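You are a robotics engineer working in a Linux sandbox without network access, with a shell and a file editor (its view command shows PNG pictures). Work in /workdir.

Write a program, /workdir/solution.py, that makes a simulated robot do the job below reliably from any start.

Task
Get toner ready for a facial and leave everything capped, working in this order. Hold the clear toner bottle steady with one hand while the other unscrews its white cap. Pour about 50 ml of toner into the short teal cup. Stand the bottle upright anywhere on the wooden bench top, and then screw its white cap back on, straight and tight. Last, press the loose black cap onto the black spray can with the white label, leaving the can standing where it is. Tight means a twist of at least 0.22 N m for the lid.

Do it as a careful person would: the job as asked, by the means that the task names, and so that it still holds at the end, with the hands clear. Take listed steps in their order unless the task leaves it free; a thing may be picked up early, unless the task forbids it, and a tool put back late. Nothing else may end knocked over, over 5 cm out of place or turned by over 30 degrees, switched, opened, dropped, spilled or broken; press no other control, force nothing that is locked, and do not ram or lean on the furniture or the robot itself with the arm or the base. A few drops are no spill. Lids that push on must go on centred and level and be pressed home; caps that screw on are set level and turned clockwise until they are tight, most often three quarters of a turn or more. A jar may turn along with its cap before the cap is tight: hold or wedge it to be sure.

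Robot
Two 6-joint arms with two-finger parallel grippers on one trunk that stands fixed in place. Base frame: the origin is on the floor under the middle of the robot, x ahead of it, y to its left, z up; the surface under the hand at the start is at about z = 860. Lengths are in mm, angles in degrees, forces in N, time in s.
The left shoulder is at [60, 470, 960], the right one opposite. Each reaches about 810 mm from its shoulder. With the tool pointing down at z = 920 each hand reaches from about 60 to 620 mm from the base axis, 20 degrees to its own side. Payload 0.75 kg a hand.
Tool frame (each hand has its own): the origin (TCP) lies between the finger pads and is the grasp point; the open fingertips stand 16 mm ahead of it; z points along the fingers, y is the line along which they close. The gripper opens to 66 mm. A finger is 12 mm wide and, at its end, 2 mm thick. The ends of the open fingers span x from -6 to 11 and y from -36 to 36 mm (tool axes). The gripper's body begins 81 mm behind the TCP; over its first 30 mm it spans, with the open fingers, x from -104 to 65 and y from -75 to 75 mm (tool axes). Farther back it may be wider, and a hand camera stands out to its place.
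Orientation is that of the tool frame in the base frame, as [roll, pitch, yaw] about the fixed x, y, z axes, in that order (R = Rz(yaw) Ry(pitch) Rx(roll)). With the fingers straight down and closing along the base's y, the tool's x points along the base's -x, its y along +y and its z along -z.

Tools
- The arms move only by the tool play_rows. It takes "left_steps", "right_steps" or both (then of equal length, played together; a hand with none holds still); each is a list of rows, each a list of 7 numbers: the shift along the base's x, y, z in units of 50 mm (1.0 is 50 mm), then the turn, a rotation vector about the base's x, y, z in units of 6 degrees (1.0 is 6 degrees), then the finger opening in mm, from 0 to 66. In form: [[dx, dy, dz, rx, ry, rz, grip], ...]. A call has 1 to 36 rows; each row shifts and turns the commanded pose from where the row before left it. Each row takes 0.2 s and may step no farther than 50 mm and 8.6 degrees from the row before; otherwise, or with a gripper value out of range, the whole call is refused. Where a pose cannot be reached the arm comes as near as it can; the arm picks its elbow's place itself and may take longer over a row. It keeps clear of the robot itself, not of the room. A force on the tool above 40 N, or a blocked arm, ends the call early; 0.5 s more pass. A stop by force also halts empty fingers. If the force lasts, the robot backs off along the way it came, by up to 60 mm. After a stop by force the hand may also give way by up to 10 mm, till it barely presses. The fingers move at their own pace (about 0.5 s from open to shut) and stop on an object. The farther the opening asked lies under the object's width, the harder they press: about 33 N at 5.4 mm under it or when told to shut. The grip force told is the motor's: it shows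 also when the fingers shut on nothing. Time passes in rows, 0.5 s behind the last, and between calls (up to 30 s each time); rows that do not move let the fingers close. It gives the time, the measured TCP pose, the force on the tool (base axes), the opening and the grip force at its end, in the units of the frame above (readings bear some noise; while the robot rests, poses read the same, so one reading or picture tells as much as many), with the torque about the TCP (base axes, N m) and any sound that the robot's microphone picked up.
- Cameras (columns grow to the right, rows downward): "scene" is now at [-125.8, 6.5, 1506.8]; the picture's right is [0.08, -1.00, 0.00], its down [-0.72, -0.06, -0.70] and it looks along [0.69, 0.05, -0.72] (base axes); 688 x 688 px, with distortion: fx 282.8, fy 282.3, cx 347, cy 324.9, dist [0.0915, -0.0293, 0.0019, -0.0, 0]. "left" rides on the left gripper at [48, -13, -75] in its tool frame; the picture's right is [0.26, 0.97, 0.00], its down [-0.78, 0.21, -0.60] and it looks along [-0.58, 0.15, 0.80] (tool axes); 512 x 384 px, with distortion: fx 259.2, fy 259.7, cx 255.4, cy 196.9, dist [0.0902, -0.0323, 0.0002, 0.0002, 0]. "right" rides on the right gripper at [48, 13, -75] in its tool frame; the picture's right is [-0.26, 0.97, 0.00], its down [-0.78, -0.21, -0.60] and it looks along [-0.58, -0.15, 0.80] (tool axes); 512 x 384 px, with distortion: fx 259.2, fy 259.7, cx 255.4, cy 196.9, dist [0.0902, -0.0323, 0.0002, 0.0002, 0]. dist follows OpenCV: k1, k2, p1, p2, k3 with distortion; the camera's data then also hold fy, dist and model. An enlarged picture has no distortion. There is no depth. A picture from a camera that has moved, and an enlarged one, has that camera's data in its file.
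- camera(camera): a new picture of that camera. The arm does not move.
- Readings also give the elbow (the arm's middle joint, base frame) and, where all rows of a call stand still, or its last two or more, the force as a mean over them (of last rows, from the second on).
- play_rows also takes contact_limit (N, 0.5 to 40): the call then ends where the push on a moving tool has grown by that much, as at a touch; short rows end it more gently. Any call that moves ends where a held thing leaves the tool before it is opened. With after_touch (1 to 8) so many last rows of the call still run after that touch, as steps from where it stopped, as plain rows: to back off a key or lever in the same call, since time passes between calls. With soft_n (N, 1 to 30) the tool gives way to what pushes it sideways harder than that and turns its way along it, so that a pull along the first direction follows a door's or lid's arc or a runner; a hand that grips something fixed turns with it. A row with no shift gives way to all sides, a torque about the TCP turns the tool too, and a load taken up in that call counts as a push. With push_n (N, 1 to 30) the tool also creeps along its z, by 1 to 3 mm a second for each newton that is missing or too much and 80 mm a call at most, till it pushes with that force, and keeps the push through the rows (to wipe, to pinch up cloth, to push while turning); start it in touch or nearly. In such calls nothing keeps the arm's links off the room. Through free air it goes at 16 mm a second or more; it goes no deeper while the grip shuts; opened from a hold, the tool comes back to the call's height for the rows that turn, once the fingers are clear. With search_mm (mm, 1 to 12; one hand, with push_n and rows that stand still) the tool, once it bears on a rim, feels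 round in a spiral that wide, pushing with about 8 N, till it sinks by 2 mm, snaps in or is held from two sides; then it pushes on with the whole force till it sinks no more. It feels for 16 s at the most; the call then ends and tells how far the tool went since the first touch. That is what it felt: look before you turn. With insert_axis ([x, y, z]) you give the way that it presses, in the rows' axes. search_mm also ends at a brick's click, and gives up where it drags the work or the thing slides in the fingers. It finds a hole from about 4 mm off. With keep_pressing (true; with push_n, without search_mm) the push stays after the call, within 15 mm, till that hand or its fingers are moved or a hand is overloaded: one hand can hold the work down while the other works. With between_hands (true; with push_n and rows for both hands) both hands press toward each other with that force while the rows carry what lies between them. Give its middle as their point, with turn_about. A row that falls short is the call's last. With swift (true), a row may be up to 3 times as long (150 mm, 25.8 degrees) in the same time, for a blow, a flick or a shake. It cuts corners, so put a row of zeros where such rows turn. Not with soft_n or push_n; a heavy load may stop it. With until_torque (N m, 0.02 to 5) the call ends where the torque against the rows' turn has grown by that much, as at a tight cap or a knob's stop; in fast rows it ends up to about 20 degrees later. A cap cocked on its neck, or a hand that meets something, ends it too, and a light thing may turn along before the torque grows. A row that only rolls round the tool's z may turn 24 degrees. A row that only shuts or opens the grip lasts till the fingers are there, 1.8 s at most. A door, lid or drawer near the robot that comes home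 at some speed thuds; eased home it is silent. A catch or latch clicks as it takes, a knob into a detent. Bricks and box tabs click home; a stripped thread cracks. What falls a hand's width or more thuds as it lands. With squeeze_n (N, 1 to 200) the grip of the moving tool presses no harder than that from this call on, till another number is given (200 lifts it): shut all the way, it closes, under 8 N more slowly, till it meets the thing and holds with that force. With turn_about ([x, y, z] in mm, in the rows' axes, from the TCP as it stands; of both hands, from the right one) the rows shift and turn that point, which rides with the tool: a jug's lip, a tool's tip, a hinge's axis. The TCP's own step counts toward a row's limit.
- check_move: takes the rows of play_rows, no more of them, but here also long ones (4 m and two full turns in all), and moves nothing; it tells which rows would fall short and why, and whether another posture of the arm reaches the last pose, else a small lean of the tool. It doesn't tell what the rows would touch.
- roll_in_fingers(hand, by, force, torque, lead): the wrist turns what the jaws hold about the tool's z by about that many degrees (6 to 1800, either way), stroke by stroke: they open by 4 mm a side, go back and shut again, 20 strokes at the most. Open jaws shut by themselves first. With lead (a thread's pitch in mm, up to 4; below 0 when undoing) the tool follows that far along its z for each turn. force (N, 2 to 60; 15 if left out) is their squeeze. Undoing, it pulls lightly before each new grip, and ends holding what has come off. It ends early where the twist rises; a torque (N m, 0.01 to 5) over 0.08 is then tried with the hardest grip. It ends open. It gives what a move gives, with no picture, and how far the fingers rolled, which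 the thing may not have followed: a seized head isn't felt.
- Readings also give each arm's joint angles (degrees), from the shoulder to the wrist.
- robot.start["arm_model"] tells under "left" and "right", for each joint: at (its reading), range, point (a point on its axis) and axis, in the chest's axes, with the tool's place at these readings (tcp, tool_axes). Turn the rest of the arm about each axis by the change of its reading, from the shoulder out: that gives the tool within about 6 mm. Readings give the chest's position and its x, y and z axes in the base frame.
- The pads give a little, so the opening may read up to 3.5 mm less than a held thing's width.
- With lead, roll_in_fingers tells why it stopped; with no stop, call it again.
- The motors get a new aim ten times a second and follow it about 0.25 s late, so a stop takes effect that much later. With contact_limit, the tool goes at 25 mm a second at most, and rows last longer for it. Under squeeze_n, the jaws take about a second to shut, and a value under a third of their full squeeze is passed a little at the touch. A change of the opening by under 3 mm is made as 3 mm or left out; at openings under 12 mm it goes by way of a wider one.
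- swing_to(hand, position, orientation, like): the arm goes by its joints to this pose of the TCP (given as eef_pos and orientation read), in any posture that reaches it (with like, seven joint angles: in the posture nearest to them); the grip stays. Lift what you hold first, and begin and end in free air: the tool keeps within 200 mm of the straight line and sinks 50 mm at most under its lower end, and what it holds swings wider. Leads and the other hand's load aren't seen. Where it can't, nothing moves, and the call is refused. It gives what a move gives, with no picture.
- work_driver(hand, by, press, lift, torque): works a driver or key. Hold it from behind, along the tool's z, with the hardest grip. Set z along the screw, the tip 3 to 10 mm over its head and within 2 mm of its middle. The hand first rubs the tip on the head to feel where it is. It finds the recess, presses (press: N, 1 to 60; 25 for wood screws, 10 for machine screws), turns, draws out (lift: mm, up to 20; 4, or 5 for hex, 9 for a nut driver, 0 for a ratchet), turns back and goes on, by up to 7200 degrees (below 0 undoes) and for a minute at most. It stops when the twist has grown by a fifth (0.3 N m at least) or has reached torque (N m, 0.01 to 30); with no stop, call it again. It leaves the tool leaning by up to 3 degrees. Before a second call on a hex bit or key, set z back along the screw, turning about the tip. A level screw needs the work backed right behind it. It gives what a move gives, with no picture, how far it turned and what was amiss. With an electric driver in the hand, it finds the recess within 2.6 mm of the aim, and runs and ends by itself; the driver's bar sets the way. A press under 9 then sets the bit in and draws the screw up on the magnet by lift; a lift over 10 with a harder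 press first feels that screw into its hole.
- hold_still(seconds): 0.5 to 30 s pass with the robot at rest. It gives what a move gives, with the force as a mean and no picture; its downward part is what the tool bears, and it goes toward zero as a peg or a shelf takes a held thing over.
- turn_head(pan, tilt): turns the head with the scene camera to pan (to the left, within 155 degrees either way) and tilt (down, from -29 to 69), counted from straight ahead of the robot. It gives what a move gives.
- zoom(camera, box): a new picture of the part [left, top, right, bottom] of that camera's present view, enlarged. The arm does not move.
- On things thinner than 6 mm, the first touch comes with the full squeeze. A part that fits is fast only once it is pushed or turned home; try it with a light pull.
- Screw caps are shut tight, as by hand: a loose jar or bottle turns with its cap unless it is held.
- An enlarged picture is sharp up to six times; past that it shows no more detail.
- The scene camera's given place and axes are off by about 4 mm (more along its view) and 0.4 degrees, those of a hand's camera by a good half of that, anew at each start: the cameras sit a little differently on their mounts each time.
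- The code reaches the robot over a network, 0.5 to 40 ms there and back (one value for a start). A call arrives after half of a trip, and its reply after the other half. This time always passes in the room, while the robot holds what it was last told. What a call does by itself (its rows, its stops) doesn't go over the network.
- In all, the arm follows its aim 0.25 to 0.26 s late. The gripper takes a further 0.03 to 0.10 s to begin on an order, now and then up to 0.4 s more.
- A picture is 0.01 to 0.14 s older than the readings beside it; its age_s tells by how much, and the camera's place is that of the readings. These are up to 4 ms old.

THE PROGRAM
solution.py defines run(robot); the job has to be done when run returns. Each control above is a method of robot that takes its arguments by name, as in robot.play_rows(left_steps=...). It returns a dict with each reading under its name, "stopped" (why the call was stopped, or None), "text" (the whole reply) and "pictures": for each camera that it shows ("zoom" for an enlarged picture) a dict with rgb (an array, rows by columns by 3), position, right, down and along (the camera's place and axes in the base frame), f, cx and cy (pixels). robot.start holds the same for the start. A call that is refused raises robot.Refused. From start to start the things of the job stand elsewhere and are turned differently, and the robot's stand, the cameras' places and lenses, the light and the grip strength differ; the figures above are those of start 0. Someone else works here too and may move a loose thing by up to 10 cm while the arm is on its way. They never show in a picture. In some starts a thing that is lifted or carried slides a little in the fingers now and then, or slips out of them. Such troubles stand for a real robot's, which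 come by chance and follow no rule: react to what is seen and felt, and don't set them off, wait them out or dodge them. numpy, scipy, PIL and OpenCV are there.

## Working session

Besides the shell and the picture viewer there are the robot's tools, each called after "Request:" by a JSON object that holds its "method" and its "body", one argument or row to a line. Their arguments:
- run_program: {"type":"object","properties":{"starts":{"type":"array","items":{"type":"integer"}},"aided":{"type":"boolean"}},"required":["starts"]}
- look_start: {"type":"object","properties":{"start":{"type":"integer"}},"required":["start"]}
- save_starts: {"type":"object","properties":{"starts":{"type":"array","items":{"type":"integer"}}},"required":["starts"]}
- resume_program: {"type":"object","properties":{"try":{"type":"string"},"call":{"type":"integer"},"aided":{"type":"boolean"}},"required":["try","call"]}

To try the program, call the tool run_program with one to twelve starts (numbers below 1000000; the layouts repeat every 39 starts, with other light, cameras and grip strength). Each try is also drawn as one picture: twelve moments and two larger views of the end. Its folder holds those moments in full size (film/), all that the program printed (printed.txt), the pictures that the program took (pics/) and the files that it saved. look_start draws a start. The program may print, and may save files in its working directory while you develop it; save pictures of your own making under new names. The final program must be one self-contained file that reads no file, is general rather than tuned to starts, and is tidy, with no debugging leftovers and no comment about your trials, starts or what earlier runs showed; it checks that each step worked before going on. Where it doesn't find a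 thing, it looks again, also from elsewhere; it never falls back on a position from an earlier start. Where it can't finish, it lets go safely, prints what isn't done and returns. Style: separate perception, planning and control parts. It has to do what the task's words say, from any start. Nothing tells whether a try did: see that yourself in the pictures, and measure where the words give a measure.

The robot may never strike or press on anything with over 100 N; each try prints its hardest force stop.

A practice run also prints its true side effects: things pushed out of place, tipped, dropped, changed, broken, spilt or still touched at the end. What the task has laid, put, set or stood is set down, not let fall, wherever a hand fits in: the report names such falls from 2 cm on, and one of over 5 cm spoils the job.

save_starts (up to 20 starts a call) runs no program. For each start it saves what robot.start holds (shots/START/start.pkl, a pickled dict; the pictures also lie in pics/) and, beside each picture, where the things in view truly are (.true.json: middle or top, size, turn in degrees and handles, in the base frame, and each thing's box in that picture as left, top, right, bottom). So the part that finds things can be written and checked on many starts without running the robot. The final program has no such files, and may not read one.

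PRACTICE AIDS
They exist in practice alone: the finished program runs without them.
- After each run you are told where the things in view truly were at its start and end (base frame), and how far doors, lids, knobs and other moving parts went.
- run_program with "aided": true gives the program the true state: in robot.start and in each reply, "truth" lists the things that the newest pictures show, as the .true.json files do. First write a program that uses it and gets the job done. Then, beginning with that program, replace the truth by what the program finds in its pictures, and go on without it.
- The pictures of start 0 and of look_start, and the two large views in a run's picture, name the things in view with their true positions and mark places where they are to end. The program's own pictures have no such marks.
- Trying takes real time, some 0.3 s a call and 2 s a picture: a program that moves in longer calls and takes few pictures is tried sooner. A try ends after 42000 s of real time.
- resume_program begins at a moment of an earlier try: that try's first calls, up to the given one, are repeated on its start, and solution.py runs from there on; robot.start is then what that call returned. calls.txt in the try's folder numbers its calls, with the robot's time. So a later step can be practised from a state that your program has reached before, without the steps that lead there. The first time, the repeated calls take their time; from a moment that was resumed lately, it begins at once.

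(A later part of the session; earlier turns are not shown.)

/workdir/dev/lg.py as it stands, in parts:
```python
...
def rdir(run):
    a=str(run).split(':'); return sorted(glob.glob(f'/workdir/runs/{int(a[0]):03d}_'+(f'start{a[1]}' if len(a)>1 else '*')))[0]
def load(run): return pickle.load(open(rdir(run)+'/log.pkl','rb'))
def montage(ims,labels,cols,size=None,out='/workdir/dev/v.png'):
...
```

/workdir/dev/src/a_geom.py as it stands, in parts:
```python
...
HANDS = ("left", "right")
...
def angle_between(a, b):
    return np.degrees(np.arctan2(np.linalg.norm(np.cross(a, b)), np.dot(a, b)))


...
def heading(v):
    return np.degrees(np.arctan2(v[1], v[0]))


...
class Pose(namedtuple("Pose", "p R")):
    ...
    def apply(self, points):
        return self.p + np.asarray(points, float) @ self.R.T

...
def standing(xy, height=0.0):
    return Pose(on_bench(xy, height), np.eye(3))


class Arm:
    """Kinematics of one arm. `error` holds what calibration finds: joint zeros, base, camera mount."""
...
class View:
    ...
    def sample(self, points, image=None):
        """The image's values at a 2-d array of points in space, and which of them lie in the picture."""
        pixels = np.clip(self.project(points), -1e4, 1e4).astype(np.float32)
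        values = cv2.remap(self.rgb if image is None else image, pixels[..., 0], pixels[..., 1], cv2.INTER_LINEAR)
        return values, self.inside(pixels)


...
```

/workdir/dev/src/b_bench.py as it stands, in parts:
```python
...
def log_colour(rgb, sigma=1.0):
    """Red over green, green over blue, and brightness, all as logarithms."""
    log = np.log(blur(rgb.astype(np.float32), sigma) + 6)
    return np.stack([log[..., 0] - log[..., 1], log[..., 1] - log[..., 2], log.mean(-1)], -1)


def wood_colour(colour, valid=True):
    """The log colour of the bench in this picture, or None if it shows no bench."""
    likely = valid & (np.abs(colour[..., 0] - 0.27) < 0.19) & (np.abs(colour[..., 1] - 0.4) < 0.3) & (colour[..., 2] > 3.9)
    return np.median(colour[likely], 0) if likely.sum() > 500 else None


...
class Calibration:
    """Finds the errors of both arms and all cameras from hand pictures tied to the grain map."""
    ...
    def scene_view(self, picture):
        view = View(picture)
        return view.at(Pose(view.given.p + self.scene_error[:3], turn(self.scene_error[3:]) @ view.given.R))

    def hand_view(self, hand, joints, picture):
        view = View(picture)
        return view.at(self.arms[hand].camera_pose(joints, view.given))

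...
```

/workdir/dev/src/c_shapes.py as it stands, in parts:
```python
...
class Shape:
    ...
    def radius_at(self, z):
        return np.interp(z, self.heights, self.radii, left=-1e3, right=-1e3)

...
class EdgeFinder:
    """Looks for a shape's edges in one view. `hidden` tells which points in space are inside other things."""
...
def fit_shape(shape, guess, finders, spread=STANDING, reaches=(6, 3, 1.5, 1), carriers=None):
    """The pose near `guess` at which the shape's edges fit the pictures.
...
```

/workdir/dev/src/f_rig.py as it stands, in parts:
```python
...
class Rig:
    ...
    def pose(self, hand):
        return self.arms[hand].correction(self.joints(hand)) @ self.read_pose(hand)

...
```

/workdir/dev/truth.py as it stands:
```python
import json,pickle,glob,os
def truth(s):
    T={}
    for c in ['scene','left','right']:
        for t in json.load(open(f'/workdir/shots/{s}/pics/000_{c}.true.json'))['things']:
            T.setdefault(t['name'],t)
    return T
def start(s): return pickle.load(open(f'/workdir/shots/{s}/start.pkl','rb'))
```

Request:
{"method": "run_program", "body": {
  "starts": [1,4,5,7,10,13,16,19,22,27,31,36],
  "aided": true
}}

```text
start 1: the program ran to its end; ended at 164 s after 53 calls; force stops 0; side effects: none; picture: runs/027_start1/film.png
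truly, at the start (base frame, mm): toner bottle middle [343.0, 37.0, 929.0], turned 26.0 degrees; mixing cup middle [534.0, 366.0, 895.0], turned 109.0 degrees; care bench top top [710.0, 120.0, 860.0], turned -90.0 degrees; deodorant can middle [491.0, -76.0, 921.0], turned -136.0 degrees; lid middle [343.0, 37.0, 992.0], turned 26.0 degrees; deodorant can cap middle [430.0, -150.0, 884.0], turned -90.0 degrees; measuring jug middle [646.0, 173.0, 920.0], turned -80.0 degrees
truly, at the end (base frame, mm): toner bottle middle [343.0, 37.0, 929.0], turned 26.0 degrees; mixing cup middle [534.0, 366.0, 895.0], turned 109.0 degrees; deodorant can middle [491.0, -76.0, 921.0], turned -136.0 degrees
truly, parts that move: battery tester switch turns from -7 (shut) to 7 (open) degrees: -7 at the start, -7 to -7 on the way, -7 at the end; battery tester bay spring contact slides from 0 (shut) to 3 (open) mm: -0 at the start, -0 to -0 on the way, -0 at the end; right bench top drawer slides from 0 (shut) to 343 (open) mm: 0 at the start, 0 to 0 on the way, 0 at the end

start 4: the program ran to its end; ended at 164 s after 53 calls; force stops 0; side effects: none; picture: runs/027_start4/film.png
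truly, at the start (base frame, mm): toner bottle middle [481.0, 150.0, 929.0], turned 31.0 degrees; mixing cup middle [444.0, 264.0, 895.0], turned 173.0 degrees; deodorant can middle [364.0, 12.0, 921.0], turned -154.0 degrees; lid middle [481.0, 150.0, 992.0], turned 31.0 degrees; deodorant can cap middle [380.0, -150.0, 884.0], turned -90.0 degrees; measuring jug middle [596.0, 173.0, 920.0], turned -80.0 degrees; rinsing beaker middle [610.0, 30.0, 910.0], turned -90.0 degrees; wax spatula middle [600.0, -115.0, 861.0], turned -94.0 degrees; battery middle [650.0, 219.0, 885.0], turned -90.0 degrees; battery middle [650.0, 251.0, 885.0], turned -90.0 degrees; battery middle [650.0, 283.0, 885.0], turned -90.0 degrees; battery middle [650.0, 315.0, 885.0], turned -90.0 degrees
truly, at the end (base frame, mm): toner bottle middle [481.0, 150.0, 929.0], turned 31.0 degrees; mixing cup middle [444.0, 264.0, 895.0], turned 173.0 degrees; deodorant can middle [364.0, 12.0, 921.0], turned -154.0 degrees; cleaning sponge middle [545.0, -680.0, 877.0]
truly, parts that move: battery tester switch turns from -7 (shut) to 7 (open) degrees: -7 at the start, -7 to -7 on the way, -7 at the end; battery tester bay spring contact slides from 0 (shut) to 3 (open) mm: -0 at the start, -0 to -0 on the way, -0 at the end; electric toothbrush head turns from 0 (shut) to 360 (open) degrees: -0 at the start, -0 to -0 on the way, -0 at the end; electric toothbrush button slides from 0 (shut) to 3 (open) mm: -0 at the start, -0 to -0 on the way, -0 at the end; right bench top drawer slides from 0 (shut) to 343 (open) mm: 0 at the start, 0 to 0 on the way, 0 at the end; wax warmer dial turns from 0 (shut) to 180 (open) degrees: 0 at the start, 0 to 0 on the way, 0 at the end

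start 5: the program ran to its end; ended at 162 s after 53 calls; force stops 0; side effects: none; picture: runs/027_start5/film.png
truly, at the start (base frame, mm): toner bottle middle [446.0, 130.0, 929.0], turned 93.0 degrees; mixing cup middle [354.0, 326.0, 895.0], turned -41.0 degrees; deodorant can middle [436.0, 17.0, 921.0], turned -104.0 degrees; lid middle [446.0, 130.0, 992.0], turned 93.0 degrees; deodorant can cap middle [380.0, -150.0, 884.0], turned -90.0 degrees; measuring jug middle [596.0, 173.0, 920.0], turned -80.0 degrees; rinsing beaker middle [610.0, 30.0, 910.0], turned -90.0 degrees; wax spatula middle [600.0, -115.0, 861.0], turned -94.0 degrees; battery middle [650.0, 219.0, 885.0], turned -90.0 degrees; battery middle [650.0, 251.0, 885.0], turned -90.0 degrees
truly, at the end (base frame, mm): toner bottle middle [446.0, 130.0, 929.0], turned 93.0 degrees; mixing cup middle [354.0, 326.0, 895.0], turned -41.0 degrees; deodorant can middle [436.0, 17.0, 921.0], turned -104.0 degrees; cleaning sponge middle [545.0, -680.0, 877.0]
truly, parts that move: battery tester switch turns from -7 (shut) to 7 (open) degrees: -7 at the start, -7 to -7 on the way, -7 at the end; battery tester bay spring contact slides from 0 (shut) to 3 (open) mm: -0 at the start, -0 to -0 on the way, -0 at the end; electric toothbrush button slides from 0 (shut) to 3 (open) mm: -0 at the start, -0 to -0 on the way, -0 at the end; right bench top drawer slides from 0 (shut) to 343 (open) mm: 0 at the start, 0 to 0 on the way, 0 at the end; wax warmer dial turns from 0 (shut) to 180 (open) degrees: 0 at the start, 0 to 0 on the way, 0 at the end

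start 7: the program ran to its end; ended at 163 s after 53 calls; force stops 0; side effects: none; picture: runs/027_start7/film.png
truly, at the start (base frame, mm): toner bottle middle [291.0, 43.0, 929.0], turned -124.0 degrees; mixing cup middle [402.0, 399.0, 895.0], turned 74.0 degrees; deodorant can middle [513.0, 18.0, 921.0], turned 14.0 degrees; lid middle [291.0, 43.0, 992.0], turned -124.0 degrees; deodorant can cap middle [380.0, -150.0, 884.0], turned -90.0 degrees; measuring jug middle [596.0, 173.0, 920.0], turned -80.0 degrees; rinsing beaker middle [610.0, 30.0, 910.0], turned -90.0 degrees; wax spatula middle [600.0, -115.0, 861.0], turned -94.0 degrees; battery middle [650.0, 219.0, 885.0], turned -90.0 degrees; battery middle [650.0, 251.0, 885.0], turned -90.0 degrees; battery middle [650.0, 283.0, 885.0], turned -90.0 degrees
truly, at the end (base frame, mm): toner bottle middle [291.0, 43.0, 929.0], turned -124.0 degrees; mixing cup middle [402.0, 399.0, 895.0], turned 74.0 degrees; deodorant can middle [513.0, 18.0, 921.0], turned 14.0 degrees; cleaning sponge middle [545.0, -680.0, 877.0]
truly, parts that move: battery tester switch turns from -7 (shut) to 7 (open) degrees: -7 at the start, -7 to -7 on the way, -7 at the end; battery tester bay spring contact slides from 0 (shut) to 3 (open) mm: -0 at the start, -0 to -0 on the way, -0 at the end; wax warmer dial turns from 0 (shut) to 180 (open) degrees: 0 at the start, 0 to 0 on the way, 0 at the end; electric toothbrush button slides from 0 (shut) to 3 (open) mm: -0 at the start, -0 to -0 on the way, -0 at the end; right bench top drawer slides from 0 (shut) to 343 (open) mm: 0 at the start, 0 to 0 on the way, 0 at the end

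start 10: the program ran to its end; ended at 164 s after 53 calls; force stops 0; side effects: none; picture: runs/027_start10/film.png
truly, at the start (base frame, mm): toner bottle middle [330.0, 107.0, 929.0], turned 85.0 degrees; mixing cup middle [435.0, 252.0, 895.0], turned -119.0 degrees; deodorant can middle [350.0, 35.0, 921.0], turned -15.0 degrees; lid middle [330.0, 107.0, 992.0], turned 85.0 degrees; deodorant can cap middle [380.0, -150.0, 884.0], turned -90.0 degrees; measuring jug middle [596.0, 173.0, 920.0], turned -80.0 degrees; rinsing beaker middle [610.0, 30.0, 910.0], turned -90.0 degrees; wax spatula middle [600.0, -115.0, 861.0], turned -94.0 degrees; battery middle [650.0, 219.0, 885.0], turned -90.0 degrees; battery middle [650.0, 251.0, 885.0], turned -90.0 degrees; battery middle [650.0, 283.0, 885.0], turned -90.0 degrees; blush brush middle [639.0, -194.0, 874.0], turned -85.0 degrees
truly, at the end (base frame, mm): toner bottle middle [330.0, 107.0, 929.0], turned 85.0 degrees; mixing cup middle [435.0, 252.0, 895.0], turned -119.0 degrees; deodorant can middle [350.0, 35.0, 921.0], turned -15.0 degrees; cleaning sponge middle [545.0, -680.0, 877.0]
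truly, parts that move: battery tester switch turns from -7 (shut) to 7 (open) degrees: -7 at the start, -7 to -7 on the way, -7 at the end; battery tester bay spring contact slides from 0 (shut) to 3 (open) mm: -0 at the start, -0 to -0 on the way, -0 at the end; electric toothbrush button slides from 0 (shut) to 3 (open) mm: -0 at the start, -0 to -0 on the way, -0 at the end; right bench top drawer slides from 0 (shut) to 343 (open) mm: 0 at the start, 0 to 0 on the way, 0 at the end; wax warmer dial turns from 0 (shut) to 180 (open) degrees: 0 at the start, 0 to 0 on the way, 0 at the end

start 13: the program ran to its end; ended at 162 s after 53 calls; force stops 0; side effects: none; picture: runs/027_start13/film.png
truly, at the start (base frame, mm): toner bottle middle [355.0, 175.0, 929.0], turned -141.0 degrees; mixing cup middle [488.0, 422.0, 895.0], turned -164.0 degrees; care bench top top [660.0, 220.0, 860.0], turned -90.0 degrees; deodorant can middle [293.0, -13.0, 921.0], turned -156.0 degrees; lid middle [355.0, 175.0, 992.0], turned -141.0 degrees; measuring jug middle [596.0, 273.0, 920.0], turned -80.0 degrees; cleaning sponge middle [545.0, -580.0, 877.0]; rinsing beaker middle [610.0, 130.0, 910.0], turned -90.0 degrees; deodorant can cap middle [380.0, -50.0, 884.0], turned -90.0 degrees; battery middle [650.0, 319.0, 885.0], turned -90.0 degrees; battery middle [650.0, 351.0, 885.0], turned -90.0 degrees; battery middle [650.0, 383.0, 885.0], turned -90.0 degrees; battery middle [650.0, 415.0, 885.0], turned -90.0 degrees; right bench top drawer middle [438.0, -430.0, 736.0], slid to 0.0 (shut 0.0, open 343.0)
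truly, at the end (base frame, mm): toner bottle middle [355.0, 175.0, 929.0], turned -141.0 degrees; mixing cup middle [488.0, 422.0, 895.0], turned -164.0 degrees; care bench top top [660.0, 220.0, 860.0], turned -90.0 degrees; deodorant can middle [293.0, -13.0, 921.0], turned -156.0 degrees; cleaning sponge middle [545.0, -580.0, 877.0]; lid middle [355.0, 175.0, 992.0], turned -141.0 degrees
truly, parts that move: right bench top drawer slides from 0 (shut) to 343 (open) mm: 0 at the start, 0 to 0 on the way, 0 at the end; battery tester switch turns from -7 (shut) to 7 (open) degrees: -7 at the start, -7 to -7 on the way, -7 at the end; battery tester bay spring contact slides from 0 (shut) to 3 (open) mm: -0 at the start, -0 to -0 on the way, -0 at the end; wax warmer dial turns from 0 (shut) to 180 (open) degrees: 0 at the start, 0 to 0 on the way, 0 at the end

start 16: the program ran to its end; ended at 163 s after 53 calls; force stops 0; side effects: none; picture: runs/027_start16/film.png
truly, at the start (base frame, mm): toner bottle middle [389.0, 15.0, 929.0], turned -35.0 degrees; mixing cup middle [416.0, 238.0, 895.0], turned -76.0 degrees; deodorant can middle [557.0, -67.0, 921.0], turned -140.0 degrees; lid middle [389.0, 15.0, 992.0], turned -35.0 degrees; deodorant can cap middle [380.0, -150.0, 884.0], turned -90.0 degrees; measuring jug middle [596.0, 173.0, 920.0], turned -80.0 degrees; rinsing beaker middle [610.0, 30.0, 910.0], turned -90.0 degrees; wax spatula middle [600.0, -115.0, 861.0], turned -94.0 degrees; blush brush middle [639.0, -195.0, 874.0], turned -85.0 degrees
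truly, at the end (base frame, mm): toner bottle middle [389.0, 15.0, 929.0], turned -35.0 degrees; mixing cup middle [416.0, 238.0, 895.0], turned -76.0 degrees; deodorant can middle [557.0, -67.0, 921.0], turned -140.0 degrees; cleaning sponge middle [545.0, -680.0, 877.0]
truly, parts that move: battery tester switch turns from -7 (shut) to 7 (open) degrees: -7 at the start, -7 to -7 on the way, -7 at the end; battery tester bay spring contact slides from 0 (shut) to 3 (open) mm: -0 at the start, -0 to -0 on the way, -0 at the end; electric toothbrush button slides from 0 (shut) to 3 (open) mm: -0 at the start, -0 to -0 on the way, -0 at the end; right bench top drawer slides from 0 (shut) to 343 (open) mm: 0 at the start, 0 to 0 on the way, 0 at the end; wax warmer dial turns from 0 (shut) to 180 (open) degrees: 0 at the start, 0 to 0 on the way, 0 at the end

start 19: the program ran to its end; ended at 164 s after 52 calls; force stops 0; side effects: none; picture: runs/027_start19/film.png
truly, at the start (base frame, mm): toner bottle middle [275.0, 181.0, 929.0], turned 105.0 degrees; mixing cup middle [464.0, 439.0, 895.0], turned -137.0 degrees; care bench top top [660.0, 220.0, 860.0], turned -90.0 degrees; deodorant can middle [492.0, 157.0, 921.0], turned -111.0 degrees; lid middle [275.0, 181.0, 992.0], turned 105.0 degrees; measuring jug middle [596.0, 273.0, 920.0], turned -80.0 degrees; battery middle [650.0, 415.0, 885.0], turned -90.0 degrees; cleaning sponge middle [545.0, -580.0, 877.0]; battery middle [650.0, 383.0, 885.0], turned -90.0 degrees; battery tester switch middle [662.0, 482.0, 884.0], turned to -7.0 degrees (shut -7.0, open 7.0); battery middle [650.0, 351.0, 885.0], turned -90.0 degrees; battery middle [650.0, 319.0, 885.0], turned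 -90.0 degrees; battery tester middle [690.0, 500.0, 876.0], turned -90.0 degrees; right bench top drawer middle [438.0, -430.0, 736.0], slid to 0.0 (shut 0.0, open 343.0)
truly, at the end (base frame, mm): toner bottle middle [275.0, 181.0, 929.0], turned 105.0 degrees; mixing cup middle [464.0, 439.0, 895.0], turned -137.0 degrees; care bench top top [660.0, 220.0, 860.0], turned -90.0 degrees; deodorant can middle [492.0, 157.0, 921.0], turned -111.0 degrees; cleaning sponge middle [545.0, -580.0, 877.0]; lid middle [275.0, 181.0, 992.0], turned 105.0 degrees
truly, parts that move: battery tester switch turns from -7 (shut) to 7 (open) degrees: -7 at the start, -7 to -7 on the way, -7 at the end; right bench top drawer slides from 0 (shut) to 343 (open) mm: 0 at the start, 0 to 0 on the way, 0 at the end; battery tester bay spring contact slides from 0 (shut) to 3 (open) mm: -0 at the start, -0 to -0 on the way, -0 at the end; wax warmer dial turns from 0 (shut) to 180 (open) degrees: 0 at the start, 0 to 0 on the way, 0 at the end

start 22: the program ran to its end; ended at 160 s after 53 calls; force stops 0; side effects: none; picture: runs/027_start22/film.png
truly, at the start (base frame, mm): toner bottle middle [302.0, 182.0, 929.0], turned 42.0 degrees; mixing cup middle [369.0, 339.0, 895.0], turned 67.0 degrees; deodorant can middle [427.0, 50.0, 921.0], turned -64.0 degrees; lid middle [302.0, 182.0, 992.0], turned 42.0 degrees; measuring jug middle [596.0, 173.0, 920.0], turned -80.0 degrees; battery middle [650.0, 315.0, 885.0], turned -90.0 degrees; battery middle [650.0, 283.0, 885.0], turned -90.0 degrees; battery middle [650.0, 251.0, 885.0], turned -90.0 degrees; battery middle [650.0, 219.0, 885.0], turned -90.0 degrees; battery tester switch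 middle [662.0, 382.0, 884.0], turned to -7.0 degrees (shut -7.0, open 7.0); deodorant can cap middle [380.0, -150.0, 884.0], turned -90.0 degrees; cleaning sponge middle [545.0, -680.0, 877.0]; face cloth middle [633.0, -442.0, 863.0], its own corners [[526.0, -345.0, 865.0], [534.0, -542.0, 863.0], [733.0, -535.0, 863.0], [725.0, -338.0, 864.0]], 100% lying open; right bench top drawer middle [438.0, -530.0, 736.0], slid to 0.0 (shut 0.0, open 343.0)
truly, at the end (base frame, mm): toner bottle middle [302.0, 182.0, 929.0], turned 42.0 degrees; mixing cup middle [369.0, 339.0, 895.0], turned 67.0 degrees; deodorant can middle [427.0, 50.0, 921.0], turned -64.0 degrees; lid middle [302.0, 182.0, 992.0], turned 42.0 degrees; cleaning sponge middle [545.0, -680.0, 877.0]
truly, parts that move: battery tester switch turns from -7 (shut) to 7 (open) degrees: -7 at the start, -7 to -7 on the way, -7 at the end; right bench top drawer slides from 0 (shut) to 343 (open) mm: 0 at the start, 0 to 0 on the way, 0 at the end; battery tester bay spring contact slides from 0 (shut) to 3 (open) mm: -0 at the start, -0 to -0 on the way, -0 at the end; wax warmer dial turns from 0 (shut) to 180 (open) degrees: 0 at the start, 0 to 0 on the way, 0 at the end; electric toothbrush button slides from 0 (shut) to 3 (open) mm: -0 at the start, -0 to -0 on the way, -0 at the end

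start 27: the program ran to its end; ended at 160 s after 53 calls; force stops 0; side effects: none; picture: runs/027_start27/film.png
truly, at the start (base frame, mm): toner bottle middle [396.0, 188.0, 929.0], turned 152.0 degrees; mixing cup middle [383.0, 299.0, 895.0], turned -158.0 degrees; deodorant can middle [456.0, 62.0, 921.0], turned -72.0 degrees; lid middle [396.0, 188.0, 992.0], turned 152.0 degrees; measuring jug middle [596.0, 223.0, 920.0], turned -80.0 degrees; cleaning sponge middle [545.0, -630.0, 877.0]; deodorant can cap middle [380.0, -100.0, 884.0], turned -90.0 degrees; rinsing beaker middle [610.0, 80.0, 910.0], turned -90.0 degrees; right bench top drawer middle [438.0, -480.0, 736.0], slid to 0.0 (shut 0.0, open 343.0); battery middle [650.0, 269.0, 885.0], turned -90.0 degrees
truly, at the end (base frame, mm): toner bottle middle [396.0, 188.0, 929.0], turned 152.0 degrees; mixing cup middle [383.0, 299.0, 895.0], turned -158.0 degrees; deodorant can middle [456.0, 62.0, 921.0], turned -72.0 degrees; cleaning sponge middle [545.0, -630.0, 877.0]; lid middle [396.0, 188.0, 992.0], turned 152.0 degrees
truly, parts that move: right bench top drawer slides from 0 (shut) to 343 (open) mm: 0 at the start, 0 to 0 on the way, 0 at the end; battery tester switch turns from -7 (shut) to 7 (open) degrees: -7 at the start, -7 to -7 on the way, -7 at the end; battery tester bay spring contact slides from 0 (shut) to 3 (open) mm: -0 at the start, -0 to -0 on the way, -0 at the end; wax warmer dial turns from 0 (shut) to 180 (open) degrees: 0 at the start, 0 to 0 on the way, 0 at the end; electric toothbrush button slides from 0 (shut) to 3 (open) mm: -0 at the start, -0 to -0 on the way, -0 at the end

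start 31: the program ran to its end; ended at 160 s after 53 calls; force stops 0; side effects: none; picture: runs/027_start31/film.png
truly, at the start (base frame, mm): toner bottle middle [471.0, 191.0, 929.0], turned -2.0 degrees; mixing cup middle [520.0, 457.0, 895.0], turned -94.0 degrees; deodorant can middle [318.0, 15.0, 921.0], turned -87.0 degrees; lid middle [471.0, 191.0, 992.0], turned -2.0 degrees; measuring jug middle [596.0, 223.0, 920.0], turned -80.0 degrees; cleaning sponge middle [545.0, -630.0, 877.0]; battery middle [650.0, 301.0, 885.0], turned -90.0 degrees; battery middle [650.0, 333.0, 885.0], turned -90.0 degrees; battery middle [650.0, 269.0, 885.0], turned -90.0 degrees; battery middle [650.0, 365.0, 885.0], turned -90.0 degrees; rinsing beaker middle [610.0, 80.0, 910.0], turned -90.0 degrees; battery tester switch middle [662.0, 432.0, 884.0], turned to -7.0 degrees (shut -7.0, open 7.0); right bench top drawer middle [438.0, -480.0, 736.0], slid to 0.0 (shut 0.0, open 343.0)
truly, at the end (base frame, mm): toner bottle middle [471.0, 191.0, 929.0], turned -2.0 degrees; mixing cup middle [520.0, 457.0, 895.0], turned -94.0 degrees; deodorant can middle [318.0, 15.0, 921.0], turned -87.0 degrees; cleaning sponge middle [545.0, -630.0, 877.0]
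truly, parts that move: battery tester switch turns from -7 (shut) to 7 (open) degrees: -7 at the start, -7 to -7 on the way, -7 at the end; right bench top drawer slides from 0 (shut) to 343 (open) mm: 0 at the start, 0 to 0 on the way, 0 at the end; battery tester bay spring contact slides from 0 (shut) to 3 (open) mm: -0 at the start, -0 to -0 on the way, -0 at the end; wax warmer dial turns from 0 (shut) to 180 (open) degrees: 0 at the start, 0 to 0 on the way, 0 at the end; electric toothbrush button slides from 0 (shut) to 3 (open) mm: -0 at the start, -0 to -0 on the way, -0 at the end

start 36: the program ran to its end; ended at 163 s after 53 calls; force stops 0; side effects: none; picture: runs/027_start36/film.png
truly, at the start (base frame, mm): toner bottle middle [283.0, 87.0, 929.0], turned 71.0 degrees; mixing cup middle [477.0, 336.0, 895.0], turned -8.0 degrees; deodorant can middle [442.0, -65.0, 921.0], turned -120.0 degrees; lid middle [283.0, 87.0, 992.0], turned 71.0 degrees; deodorant can cap middle [380.0, -200.0, 884.0], turned -90.0 degrees; measuring jug middle [596.0, 123.0, 920.0], turned -80.0 degrees; rinsing beaker middle [610.0, -20.0, 910.0], turned -90.0 degrees; battery middle [650.0, 201.0, 885.0], turned -90.0 degrees; battery middle [650.0, 169.0, 885.0], turned -90.0 degrees; wax spatula middle [600.0, -165.0, 861.0], turned -94.0 degrees; battery middle [650.0, 233.0, 885.0], turned -90.0 degrees; battery middle [650.0, 265.0, 885.0], turned -90.0 degrees
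truly, at the end (base frame, mm): toner bottle middle [283.0, 87.0, 929.0], turned 71.0 degrees; mixing cup middle [477.0, 336.0, 895.0], turned -8.0 degrees; deodorant can middle [442.0, -65.0, 921.0], turned -120.0 degrees; cleaning sponge middle [545.0, -730.0, 877.0]
truly, parts that move: battery tester switch turns from -7 (shut) to 7 (open) degrees: -7 at the start, -7 to -7 on the way, -7 at the end; battery tester bay spring contact slides from 0 (shut) to 3 (open) mm: -0 at the start, -0 to -0 on the way, -0 at the end; battery charger switch turns from -7 (shut) to 7 (open) degrees: -7 at the start, -7 to -7 on the way, -7 at the end; wax warmer dial turns from 0 (shut) to 180 (open) degrees: 0 at the start, 0 to 0 on the way, 0 at the end; right bench top drawer slides from 0 (shut) to 343 (open) mm: 0 at the start, 0 to 0 on the way, 0 at the end
```

```bash
cd /workdir/runs; for d in 027_*; do echo $d $(grep -c True $d/dbg.txt) $(tail -1 $d/dbg.txt); grep -E "DEVIATE|!" $d/dbg.txt | cut -c1-200; grep '^\[' $d/dbg.txt | head -1; done
```

```text
027_start1 14 end 53 163.7
   ! 19 play_rows None ['left hand out of reach, approached as far as the arm can: row 18 (row 18: joint 6 at its end (1 is at the shoulder); short by 13.0 mm and 6.0 degrees)']
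   ! 20 play_rows None ['left hand out of reach, approached as far as the arm can: row 1 (row 1: joint 6 at its end (1 is at the shoulder); short by 7.0 mm and 3.0 degrees)']
DEVIATE left None [ 59.66   1.72  96.7  126.43 -34.76 142.66] [ 59.3   7.9  83.2 -24.2   1.4 154.5]
   ! 39 play_rows None ['right hand out of reach, approached as far as the arm can: row 18 (row 18: joint 6 at its end (1 is at the shoulder); short by 4.0 mm and 2.0 degrees)']
   ! 40 play_rows None ['right hand out of reach, approached as far as the arm can: row 1 (row 1: joint 6 at its end (1 is at the shoulder); short by 6.0 mm and 3.0 degrees)']
DEVIATE right None [ 59.78   2.26  95.67 123.28 -31.14 145.45] [ 59.6   7.5  83.2 -28.6   1.7 164. ]
[0.13, 0.17, 0.22, 0.24, 0.39, 0.21, 0.21, 0.13, 0.19, 0.16, 0.14, 0.16, 0.15, 0.16]
027_start10 14 end 53 163.5
   ! 19 play_rows None ['left hand out of reach, approached as far as the arm can: row 18 (row 18: joint 6 at its end (1 is at the shoulder); short by 4.0 mm and 2.0 degrees)']
   ! 20 play_rows None ['left hand out of reach, approached as far as the arm can: row 1 (row 1: joint 6 at its end (1 is at the shoulder); short by 6.0 mm and 3.0 degrees)']
DEVIATE left None [ 59.64   2.28  95.96 124.17 -31.41 143.03] [ 59.1   7.4  83.9 -19.7   0.9 152.5]
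   ! 39 play_rows None ['right hand out of reach, approached as far as the arm can: row 18 (row 18: joint 6 at its end (1 is at the shoulder); short by 10.0 mm and 4.0 degrees)']
   ! 40 play_rows None ['right hand out of reach, approached as far as the arm can: row 1 (row 1: joint 6 at its end (1 is at the shoulder); short by 7.0 mm and 3.0 degrees)']
DEVIATE right None [ 60.46   2.26  95.88 124.16 -33.15 145.86] [ 60.6   7.9  82.6 -34.6   2.4 169.2]
[0.17, 0.16, 0.29, 0.22, 0.47, 0.23, 0.19, 0.14, 0.16, 0.24, 0.2, 0.2, 0.17, 0.19]
027_start13 14 end 53 161.4
   ! 19 play_rows None ['left hand out of reach, approached as far as the arm can: row 18 (row 18: joint 6 at its end (1 is at the shoulder); short by 6.0 mm and 3.0 degrees)']
   ! 20 play_rows None ['left hand out of reach, approached as far as the arm can: row 1 (row 1: joint 6 at its end (1 is at the shoulder); short by 7.0 mm and 3.0 degrees)']
DEVIATE left None [ 60.89   2.29  96.01 121.77 -32.88 144.28] [ 60.5   8.2  83.1 -19.6   0.9 153.2]
   ! 39 play_rows None ['right hand out of reach, approached as far as the arm can: row 18 (row 18: joint 6 at its end (1 is at the shoulder); short by 4.0 mm and 2.0 degrees)']
DEVIATE right None [ 58.48   1.75  96.55 128.71 -33.03 150.23] [ 64.2   7.2  98.8  44.9 -16.7 145.9]
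[0.13, 0.11, 0.18, 0.15, 0.26, 0.16, 0.16, 0.12, 0.18, 0.16, 0.09, 0.2, 0.08, 0.2]
027_start16 14 end 53 162.4
   ! 19 play_rows None ['left hand out of reach, approached as far as the arm can: row 18 (row 18: joint 6 at its end (1 is at the shoulder); short by 5.0 mm and 3.0 degrees)']
   ! 20 play_rows None ['left hand out of reach, approached as far as the arm can: row 1 (row 1: joint 6 at its end (1 is at the shoulder); short by 7.0 mm and 3.0 degrees)']
DEVIATE left None [ 61.51   2.66  96.42 119.   -32.07 146.18] [ 61.1   7.7  84.1 -23.1   1.1 158.5]
   ! 39 play_rows None ['right hand out of reach, approached as far as the arm can: row 18 (row 18: joint 6 at its end (1 is at the shoulder); short by 6.0 mm and 3.0 degrees)']
   ! 40 play_rows None ['right hand out of reach, approached as far as the arm can: row 1 (row 1: joint 6 at its end (1 is at the shoulder); short by 7.0 mm and 3.0 degrees)']
DEVIATE right None [ 60.41   2.3   95.61 124.58 -33.35 147.73] [ 59.9   7.6  82.5 -20.7   0.6 157.5]
[0.29, 0.27, 0.22, 0.26, 0.38, 0.24, 0.25, 0.21, 0.22, 0.33, 0.12, 0.3, 0.19, 0.2]
027_start19 14 end 52 163.4
   ! 19 play_rows None ['left hand out of reach, approached as far as the arm can: row 19 (row 19: joint 6 at its end (1 is at the shoulder); short by 12.0 mm and 5.0 degrees)']
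DEVIATE left None [ 59.48   1.96  96.13 126.88 -32.08 144.17] [ 65.    7.1  97.8  46.  -16.4 138.7]
[0.11, 0.08, 0.23, 0.18, 0.25, 0.2, 0.26, 0.12, 0.19, 0.16, 0.2, 0.13, 0.14, 0.19]
027_start22 14 end 53 160.2
   ! 19 play_rows None ['left hand out of reach, approached as far as the arm can: row 18 (row 18: joint 6 at its end (1 is at the shoulder); short by 9.0 mm and 4.0 degrees)']
   ! 20 play_rows None ['left hand out of reach, approached as far as the arm can: row 1 (row 1: joint 6 at its end (1 is at the shoulder); short by 7.0 mm and 3.0 degrees)']
DEVIATE left None [ 61.     2.41  95.54 121.08 -34.05 141.86] [ 60.7   8.6  82.4 -21.    1.  151.7]
   ! 39 play_rows None ["right hand out of reach, approached as far as the arm can: row 18 (row 18: the arm can't take that pose from this posture; short by 6.0 mm and 2.0 degrees)"]
   ! 40 play_rows None ['right hand out of reach, approached as far as the arm can: row 2 (row 2: joint 6 at its end (1 is at the shoulder); short by 13.0 mm and 6.0 degrees)']
DEVIATE right None [ 58.89   2.1   96.07 125.75 -31.69 140.75] [ 58.5   8.1  84.7 -11.4   0.5 144.3]
[0.09, 0.19, 0.3, 0.08, 0.16, 0.11, 0.18, 0.18, 0.15, 0.16, 0.12, 0.21, 0.12, 0.16]
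027_start27 14 end 53 160.1
   ! 19 play_rows None ['left hand out of reach, approached as far as the arm can: row 18 (row 18: joint 6 at its end (1 is at the shoulder); short by 6.0 mm and 3.0 degrees)']
   ! 20 play_rows None ['left hand out of reach, approached as far as the arm can: row 1 (row 1: joint 6 at its end (1 is at the shoulder); short by 6.0 mm and 3.0 degrees)']
DEVIATE left None [ 60.55   2.37  96.14 122.94 -33.08 147.02] [ 60.1   8.   83.4 -13.7   0.7 149.8]
   ! 39 play_rows None ["right hand out of reach, approached as far as the arm can: row 18 (row 18: the arm can't take that pose from this posture; short by 12.0 mm and 5.0 degrees)"]
   ! 40 play_rows None ['right hand out of reach, approached as far as the arm can: row 1 (row 1: joint 6 at its end (1 is at the shoulder); short by 6.0 mm and 3.0 degrees)']
DEVIATE right None [ 60.04   1.87  96.11 125.6  -34.65 141.59] [ 59.5   8.2  83.2  -9.1   0.8 139.6]
[0.07, 0.06, 0.2, 0.29, 0.33, 0.24, 0.22, 0.08, 0.05, 0.2, 0.17, 0.26, 0.17, 0.2]
027_start31 14 end 53 159.8
   ! 19 play_rows None ['left hand out of reach, approached as far as the arm can: row 18 (row 18: joint 6 at its end (1 is at the shoulder); short by 4.0 mm and 2.0 degrees)']
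   ! 20 play_rows None ['left hand out of reach, approached as far as the arm can: row 1 (row 1: joint 6 at its end (1 is at the shoulder); short by 6.0 mm and 3.0 degrees)']
DEVIATE left None [ 60.36   2.56  95.62 122.21 -32.3  148.44] [ 60.    8.3  83.1 -15.2   0.9 153.1]
   ! 39 play_rows None ["right hand out of reach, approached as far as the arm can: row 18 (row 18: the arm can't take that pose from this posture; short by 11.0 mm and 5.0 degrees)"]
   ! 40 play_rows None ['right hand out of reach, approached as far as the arm can: row 1 (row 1: joint 6 at its end (1 is at the shoulder); short by 6.0 mm and 3.0 degrees)']
DEVIATE right None [ 59.24   2.07  96.15 127.7  -34.6  145.45] [ 58.7   8.3  83.3  -8.1   1.  142.2]
[0.13, 0.1, 0.19, 0.12, 0.3, 0.14, 0.17, 0.13, 0.14, 0.41, 0.13, 0.28, 0.15, 0.34]
027_start36 14 end 53 163.1
   ! 19 play_rows None ['left hand out of reach, approached as far as the arm can: row 18 (row 18: joint 6 at its end (1 is at the shoulder); short by 6.0 mm and 3.0 degrees)']
   ! 20 play_rows None ['left hand out of reach, approached as far as the arm can: row 1 (row 1: joint 6 at its end (1 is at the shoulder); short by 6.0 mm and 3.0 degrees)']
DEVIATE left None [ 60.61   2.36  96.06 121.98 -33.37 146.92] [ 60.2   8.   83.4 -20.8   0.6 157.1]
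   ! 39 play_rows None ['right hand out of reach, approached as far as the arm can: row 18 (row 18: joint 6 at its end (1 is at the shoulder); short by 5.0 mm and 3.0 degrees)']
   ! 40 play_rows None ['right hand out of reach, approached as far as the arm can: row 1 (row 1: joint 6 at its end (1 is at the shoulder); short by 6.0 mm and 3.0 degrees)']
DEVIATE right None [ 59.44   2.51  95.84 124.79 -31.18 142.7 ] [ 59.3   7.3  83.7 -30.4   2.  162.8]
[0.22, 0.11, 0.18, 0.18, 0.3, 0.1, 0.28, 0.27, 0.08, 0.3, 0.26, 0.3, 0.2, 0.27]
027_start4 14 end 53 164.1
   ! 19 play_rows None ['left hand out of reach, approached as far as the arm can: row 19 (row 19: joint 6 at its end (1 is at the shoulder); short by 10.0 mm and 4.0 degrees)']
   ! 20 play_rows None ['left hand out of reach, approached as far as the arm can: row 1 (row 1: joint 6 at its end (1 is at the shoulder); short by 7.0 mm and 3.0 degrees)']
DEVIATE left None [ 59.12   1.97  96.06 128.53 -30.82 140.75] [ 58.6   6.7  84.3 -24.3   0.4 155.8]
   ! 39 play_rows None ['right hand out of reach, approached as far as the arm can: row 18 (row 18: joint 6 at its end (1 is at the shoulder); short by 12.0 mm and 5.0 degrees)']
   ! 40 play_rows None ['right hand out of reach, approached as far as the arm can: row 1 (row 1: joint 6 at its end (1 is at the shoulder); short by 7.0 mm and 3.0 degrees)']
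DEVIATE right None [ 60.79   1.39  97.27 123.31 -34.62 146.04] [ 60.4   7.1  83.4 -25.    1.7 159. ]
[0.25, 0.16, 0.36, 0.22, 0.42, 0.3, 0.25, 0.19, 0.14, 0.25, 0.15, 0.17, 0.2, 0.21]
027_start5 14 end 53 162.3
   ! 19 play_rows None ['left hand out of reach, approached as far as the arm can: row 18 (row 18: joint 6 at its end (1 is at the shoulder); short by 4.0 mm and 2.0 degrees)']
   ! 20 play_rows None ['left hand out of reach, approached as far as the arm can: row 2 (row 2: joint 6 at its end (1 is at the shoulder); short by 12.0 mm and 6.0 degrees)']
DEVIATE left None [ 60.31   2.27  96.5  122.27 -31.32 148.47] [ 59.6   7.4  85.6 -19.4   0.4 160.5]
   ! 39 play_rows None ['right hand out of reach, approached as far as the arm can: row 18 (row 18: joint 6 at its end (1 is at the shoulder); short by 6.0 mm and 3.0 degrees)']
   ! 40 play_rows None ['right hand out of reach, approached as far as the arm can: row 1 (row 1: joint 6 at its end (1 is at the shoulder); short by 7.0 mm and 3.0 degrees)']
DEVIATE right None [ 58.33   1.56  96.32 130.13 -32.76 146.25] [ 57.9   6.7  83.4 -23.4   1.6 158.7]
[0.36, 0.33, 0.4, 0.17, 0.43, 0.3, 0.22, 0.12, 0.26, 0.17, 0.11, 0.17, 0.15, 0.15]
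027_start7 14 end 53 162.7
   ! 19 play_rows None ['left hand out of reach, approached as far as the arm can: row 18 (row 18: joint 6 at its end (1 is at the shoulder); short by 5.0 mm and 3.0 degrees)']
   ! 20 play_rows None ['left hand out of reach, approached as far as the arm can: row 1 (row 1: joint 6 at its end (1 is at the shoulder); short by 6.0 mm and 3.0 degrees)']
DEVIATE left None [ 59.41   1.94  96.35 124.56 -32.36 146.86] [ 58.9   7.7  83.6 -21.7   1.2 158.3]
   ! 39 play_rows None ['right hand out of reach, approached as far as the arm can: row 18 (row 18: joint 6 at its end (1 is at the shoulder); short by 5.0 mm and 2.0 degrees)']
   ! 40 play_rows None ['right hand out of reach, approached as far as the arm can: row 1 (row 1: joint 6 at its end (1 is at the shoulder); short by 7.0 mm and 3.0 degrees)']
DEVIATE right None [ 59.36   2.16  95.92 126.01 -31.23 140.88] [ 59.1   7.3  83.8 -31.2   1.3 161.3]
[0.3, 0.24, 0.25, 0.26, 0.28, 0.25, 0.43, 0.17, 0.21, 0.27, 0.28, 0.33, 0.27, 0.38]
```

```bash
cd /workdir/dev
cat > sv.py <<'EOF'
from dv import *
from truth import truth as truth0
STARTS=[1,4,5,7,10,13,16,19,22,27,31,36]
NAMES={'toner bottle':'BOTTLE','mixing cup':'CUP','deodorant can':'CAN','deodorant can cap':'CAP'}
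def survey(s):
    d=pickle.load(open(rdir(f'27:{s}')+'/cal.pkl','rb')); L=load(f'27:{s}'); arms={h:Arm(d['start'],h) for h in HANDS}
    for h in HANDS: arms[h].error=d['err'][h]
    C=Calibration(arms); C.scene_error=d['scene']
    scene=[C.scene_view(e['pic']) for e in L if e['cam']=='scene_zoom']
    hand=[C.hand_view(e['cam'],j,e['pic']) for e,j in zip([e for e in L if e['cam'] in HANDS],d['J'])]
    return scene[:8],hand,scene[8:],arms,truth0(s)
EOF
cat > t23.py <<'EOF'
from sv import *
R={}; ims=[]
for s in STARTS:
    m,hand,post,arms,T=survey(s); ims.append(post[1].rgb)
    for n,bands in [('toner bottle',[(10,),(45,),(100,),(132,)]),('mixing cup',[(35,)]),('deodorant can',[(8,),(50,),(94,),(116,)]),('deodorant can cap',[(25,)])]:
        S=globals()[NAMES[n]]; c=np.array(T[n]['centre']); v=min(post,key=lambda v:angle_between(v.pose.axis,c-v.pose.p))
        f=fit_shape(S,standing(c),[EdgeFinder(v)],reaches=(12,6,3,1.5,1)); R.setdefault(n+' fit',[]).append([*(f.pose.p-c)[:2],f.support])
        col=log_colour(v.rgb); col=col-wood_colour(col); b=np.radians(heading(v.pose.p-c))+np.linspace(-.9,.9,9)
        for z, in bands:
            zz,a=np.meshgrid(z+np.linspace(-3,3,5),b); r=S.radius_at(zz); R.setdefault(f'{n} {z}',[]).append(np.median(v.sample(f.pose.apply(np.stack([r*np.cos(a),r*np.sin(a),zz],-1)),col)[0].reshape(-1,3),0))
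for k,x in R.items(): print(k,np.min(x,0),np.median(x,0),np.max(x,0))
montage(ims[:6],STARTS,3,460)
EOF
python3 t23.py
```

```text
Traceback (most recent call last):
  File "/workdir/dev/t23.py", line 6, in <module>
    S=globals()[NAMES[n]]; c=np.array(T[n]['centre']); v=min(post,key=lambda v:angle_between(v.pose.axis,c-v.pose.p))
                                      ~^^^
KeyError: 'deodorant can cap'
```

```bash
cd /workdir/dev; sed -i "s/arms,truth0(s)/arms,d['truth']/" sv.py; python3 t23.py
```

```text
toner bottle fit [ 0.   -3.51  0.  ] [0. 0. 0.] [5.26 4.13 1.  ]
toner bottle 10 [-0.16 -0.27 -0.11] [0. 0. 0.] [0. 0. 0.]
toner bottle 45 [-0.19 -0.33  0.  ] [0. 0. 0.] [0.   0.   0.37]
toner bottle 100 [-0.19 -0.26 -0.07] [0. 0. 0.] [0. 0. 0.]
toner bottle 132 [-0.16 -0.26  0.  ] [0. 0. 0.] [0.   0.   0.35]
mixing cup fit [0. 0. 0.] [0. 0. 0.] [0. 0. 0.]
mixing cup 35 [0. 0. 0.] [0. 0. 0.] [0. 0. 0.]
deodorant can fit [-3.58 -5.22  0.  ] [ 0.77 -1.28  0.93] [4.63 5.63 0.95]
deodorant can 8 [-0.04 -0.14 -0.82] [-0.03 -0.1  -0.71] [0. 0. 0.]
deodorant can 50 [-0.16 -0.28  0.  ] [-0.14 -0.24  0.21] [0.   0.   0.32]
deodorant can 94 [-0.2  -0.33 -1.2 ] [-0.18 -0.29 -1.08] [0. 0. 0.]
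deodorant can 116 [-0.17 -0.28  0.  ] [-0.16 -0.26  0.33] [0.   0.   0.43]
deodorant can cap fit [-3.44 -5.12  0.7 ] [ 0.71 -0.88  0.85] [5.11 5.09 1.  ]
deodorant can cap 25 [-0.05 -0.14 -1.17] [-0.03 -0.1  -1.11] [-0.01 -0.07 -1.01]
```

```bash
cd /workdir/dev; sed -i "s/key=lambda v:angle_between(v.pose.axis,c-v.pose.p)/key=lambda v:np.abs(v.project(c)-v.size\/2).max()/" t23.py; python3 t23.py
```

```text
toner bottle fit [-3.32 -5.11  0.84] [ 0.63 -1.33  0.98] [5.19 4.1  1.  ]
toner bottle 10 [-0.2  -0.31 -0.16] [-0.17 -0.25 -0.08] [-0.14 -0.21  0.1 ]
toner bottle 45 [-0.2  -0.34  0.16] [-0.18 -0.31  0.22] [-0.14 -0.25  0.37]
toner bottle 100 [-0.22 -0.3  -0.1 ] [-0.2  -0.26 -0.05] [-0.17 -0.24  0.09]
toner bottle 132 [-0.18 -0.27  0.25] [-0.16 -0.25  0.34] [-0.14 -0.23  0.46]
mixing cup fit [-3.91 -3.93  0.94] [ 2.66 -0.94  0.99] [6.66 6.81 1.  ]
mixing cup 35 [-0.82 -0.25 -0.46] [-0.79 -0.21 -0.39] [-0.7  -0.2  -0.32]
deodorant can fit [-3.64 -5.2   0.84] [ 0.77 -1.38  0.93] [4.56 5.63 0.95]
deodorant can 8 [-0.05 -0.14 -0.82] [-0.03 -0.11 -0.74] [ 0.01 -0.03 -0.55]
deodorant can 50 [-0.15 -0.28  0.15] [-0.14 -0.25  0.2 ] [-0.12 -0.22  0.35]
deodorant can 94 [-0.19 -0.33 -1.23] [-0.18 -0.3  -1.08] [-0.15 -0.27 -1.02]
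deodorant can 116 [-0.17 -0.29  0.23] [-0.16 -0.26  0.33] [-0.14 -0.23  0.45]
deodorant can cap fit [-3.44 -5.12  0.7 ] [ 0.71 -0.88  0.85] [5.11 5.09 1.  ]
deodorant can cap 25 [-0.05 -0.14 -1.17] [-0.03 -0.1  -1.11] [-0.01 -0.07 -1.01]
```

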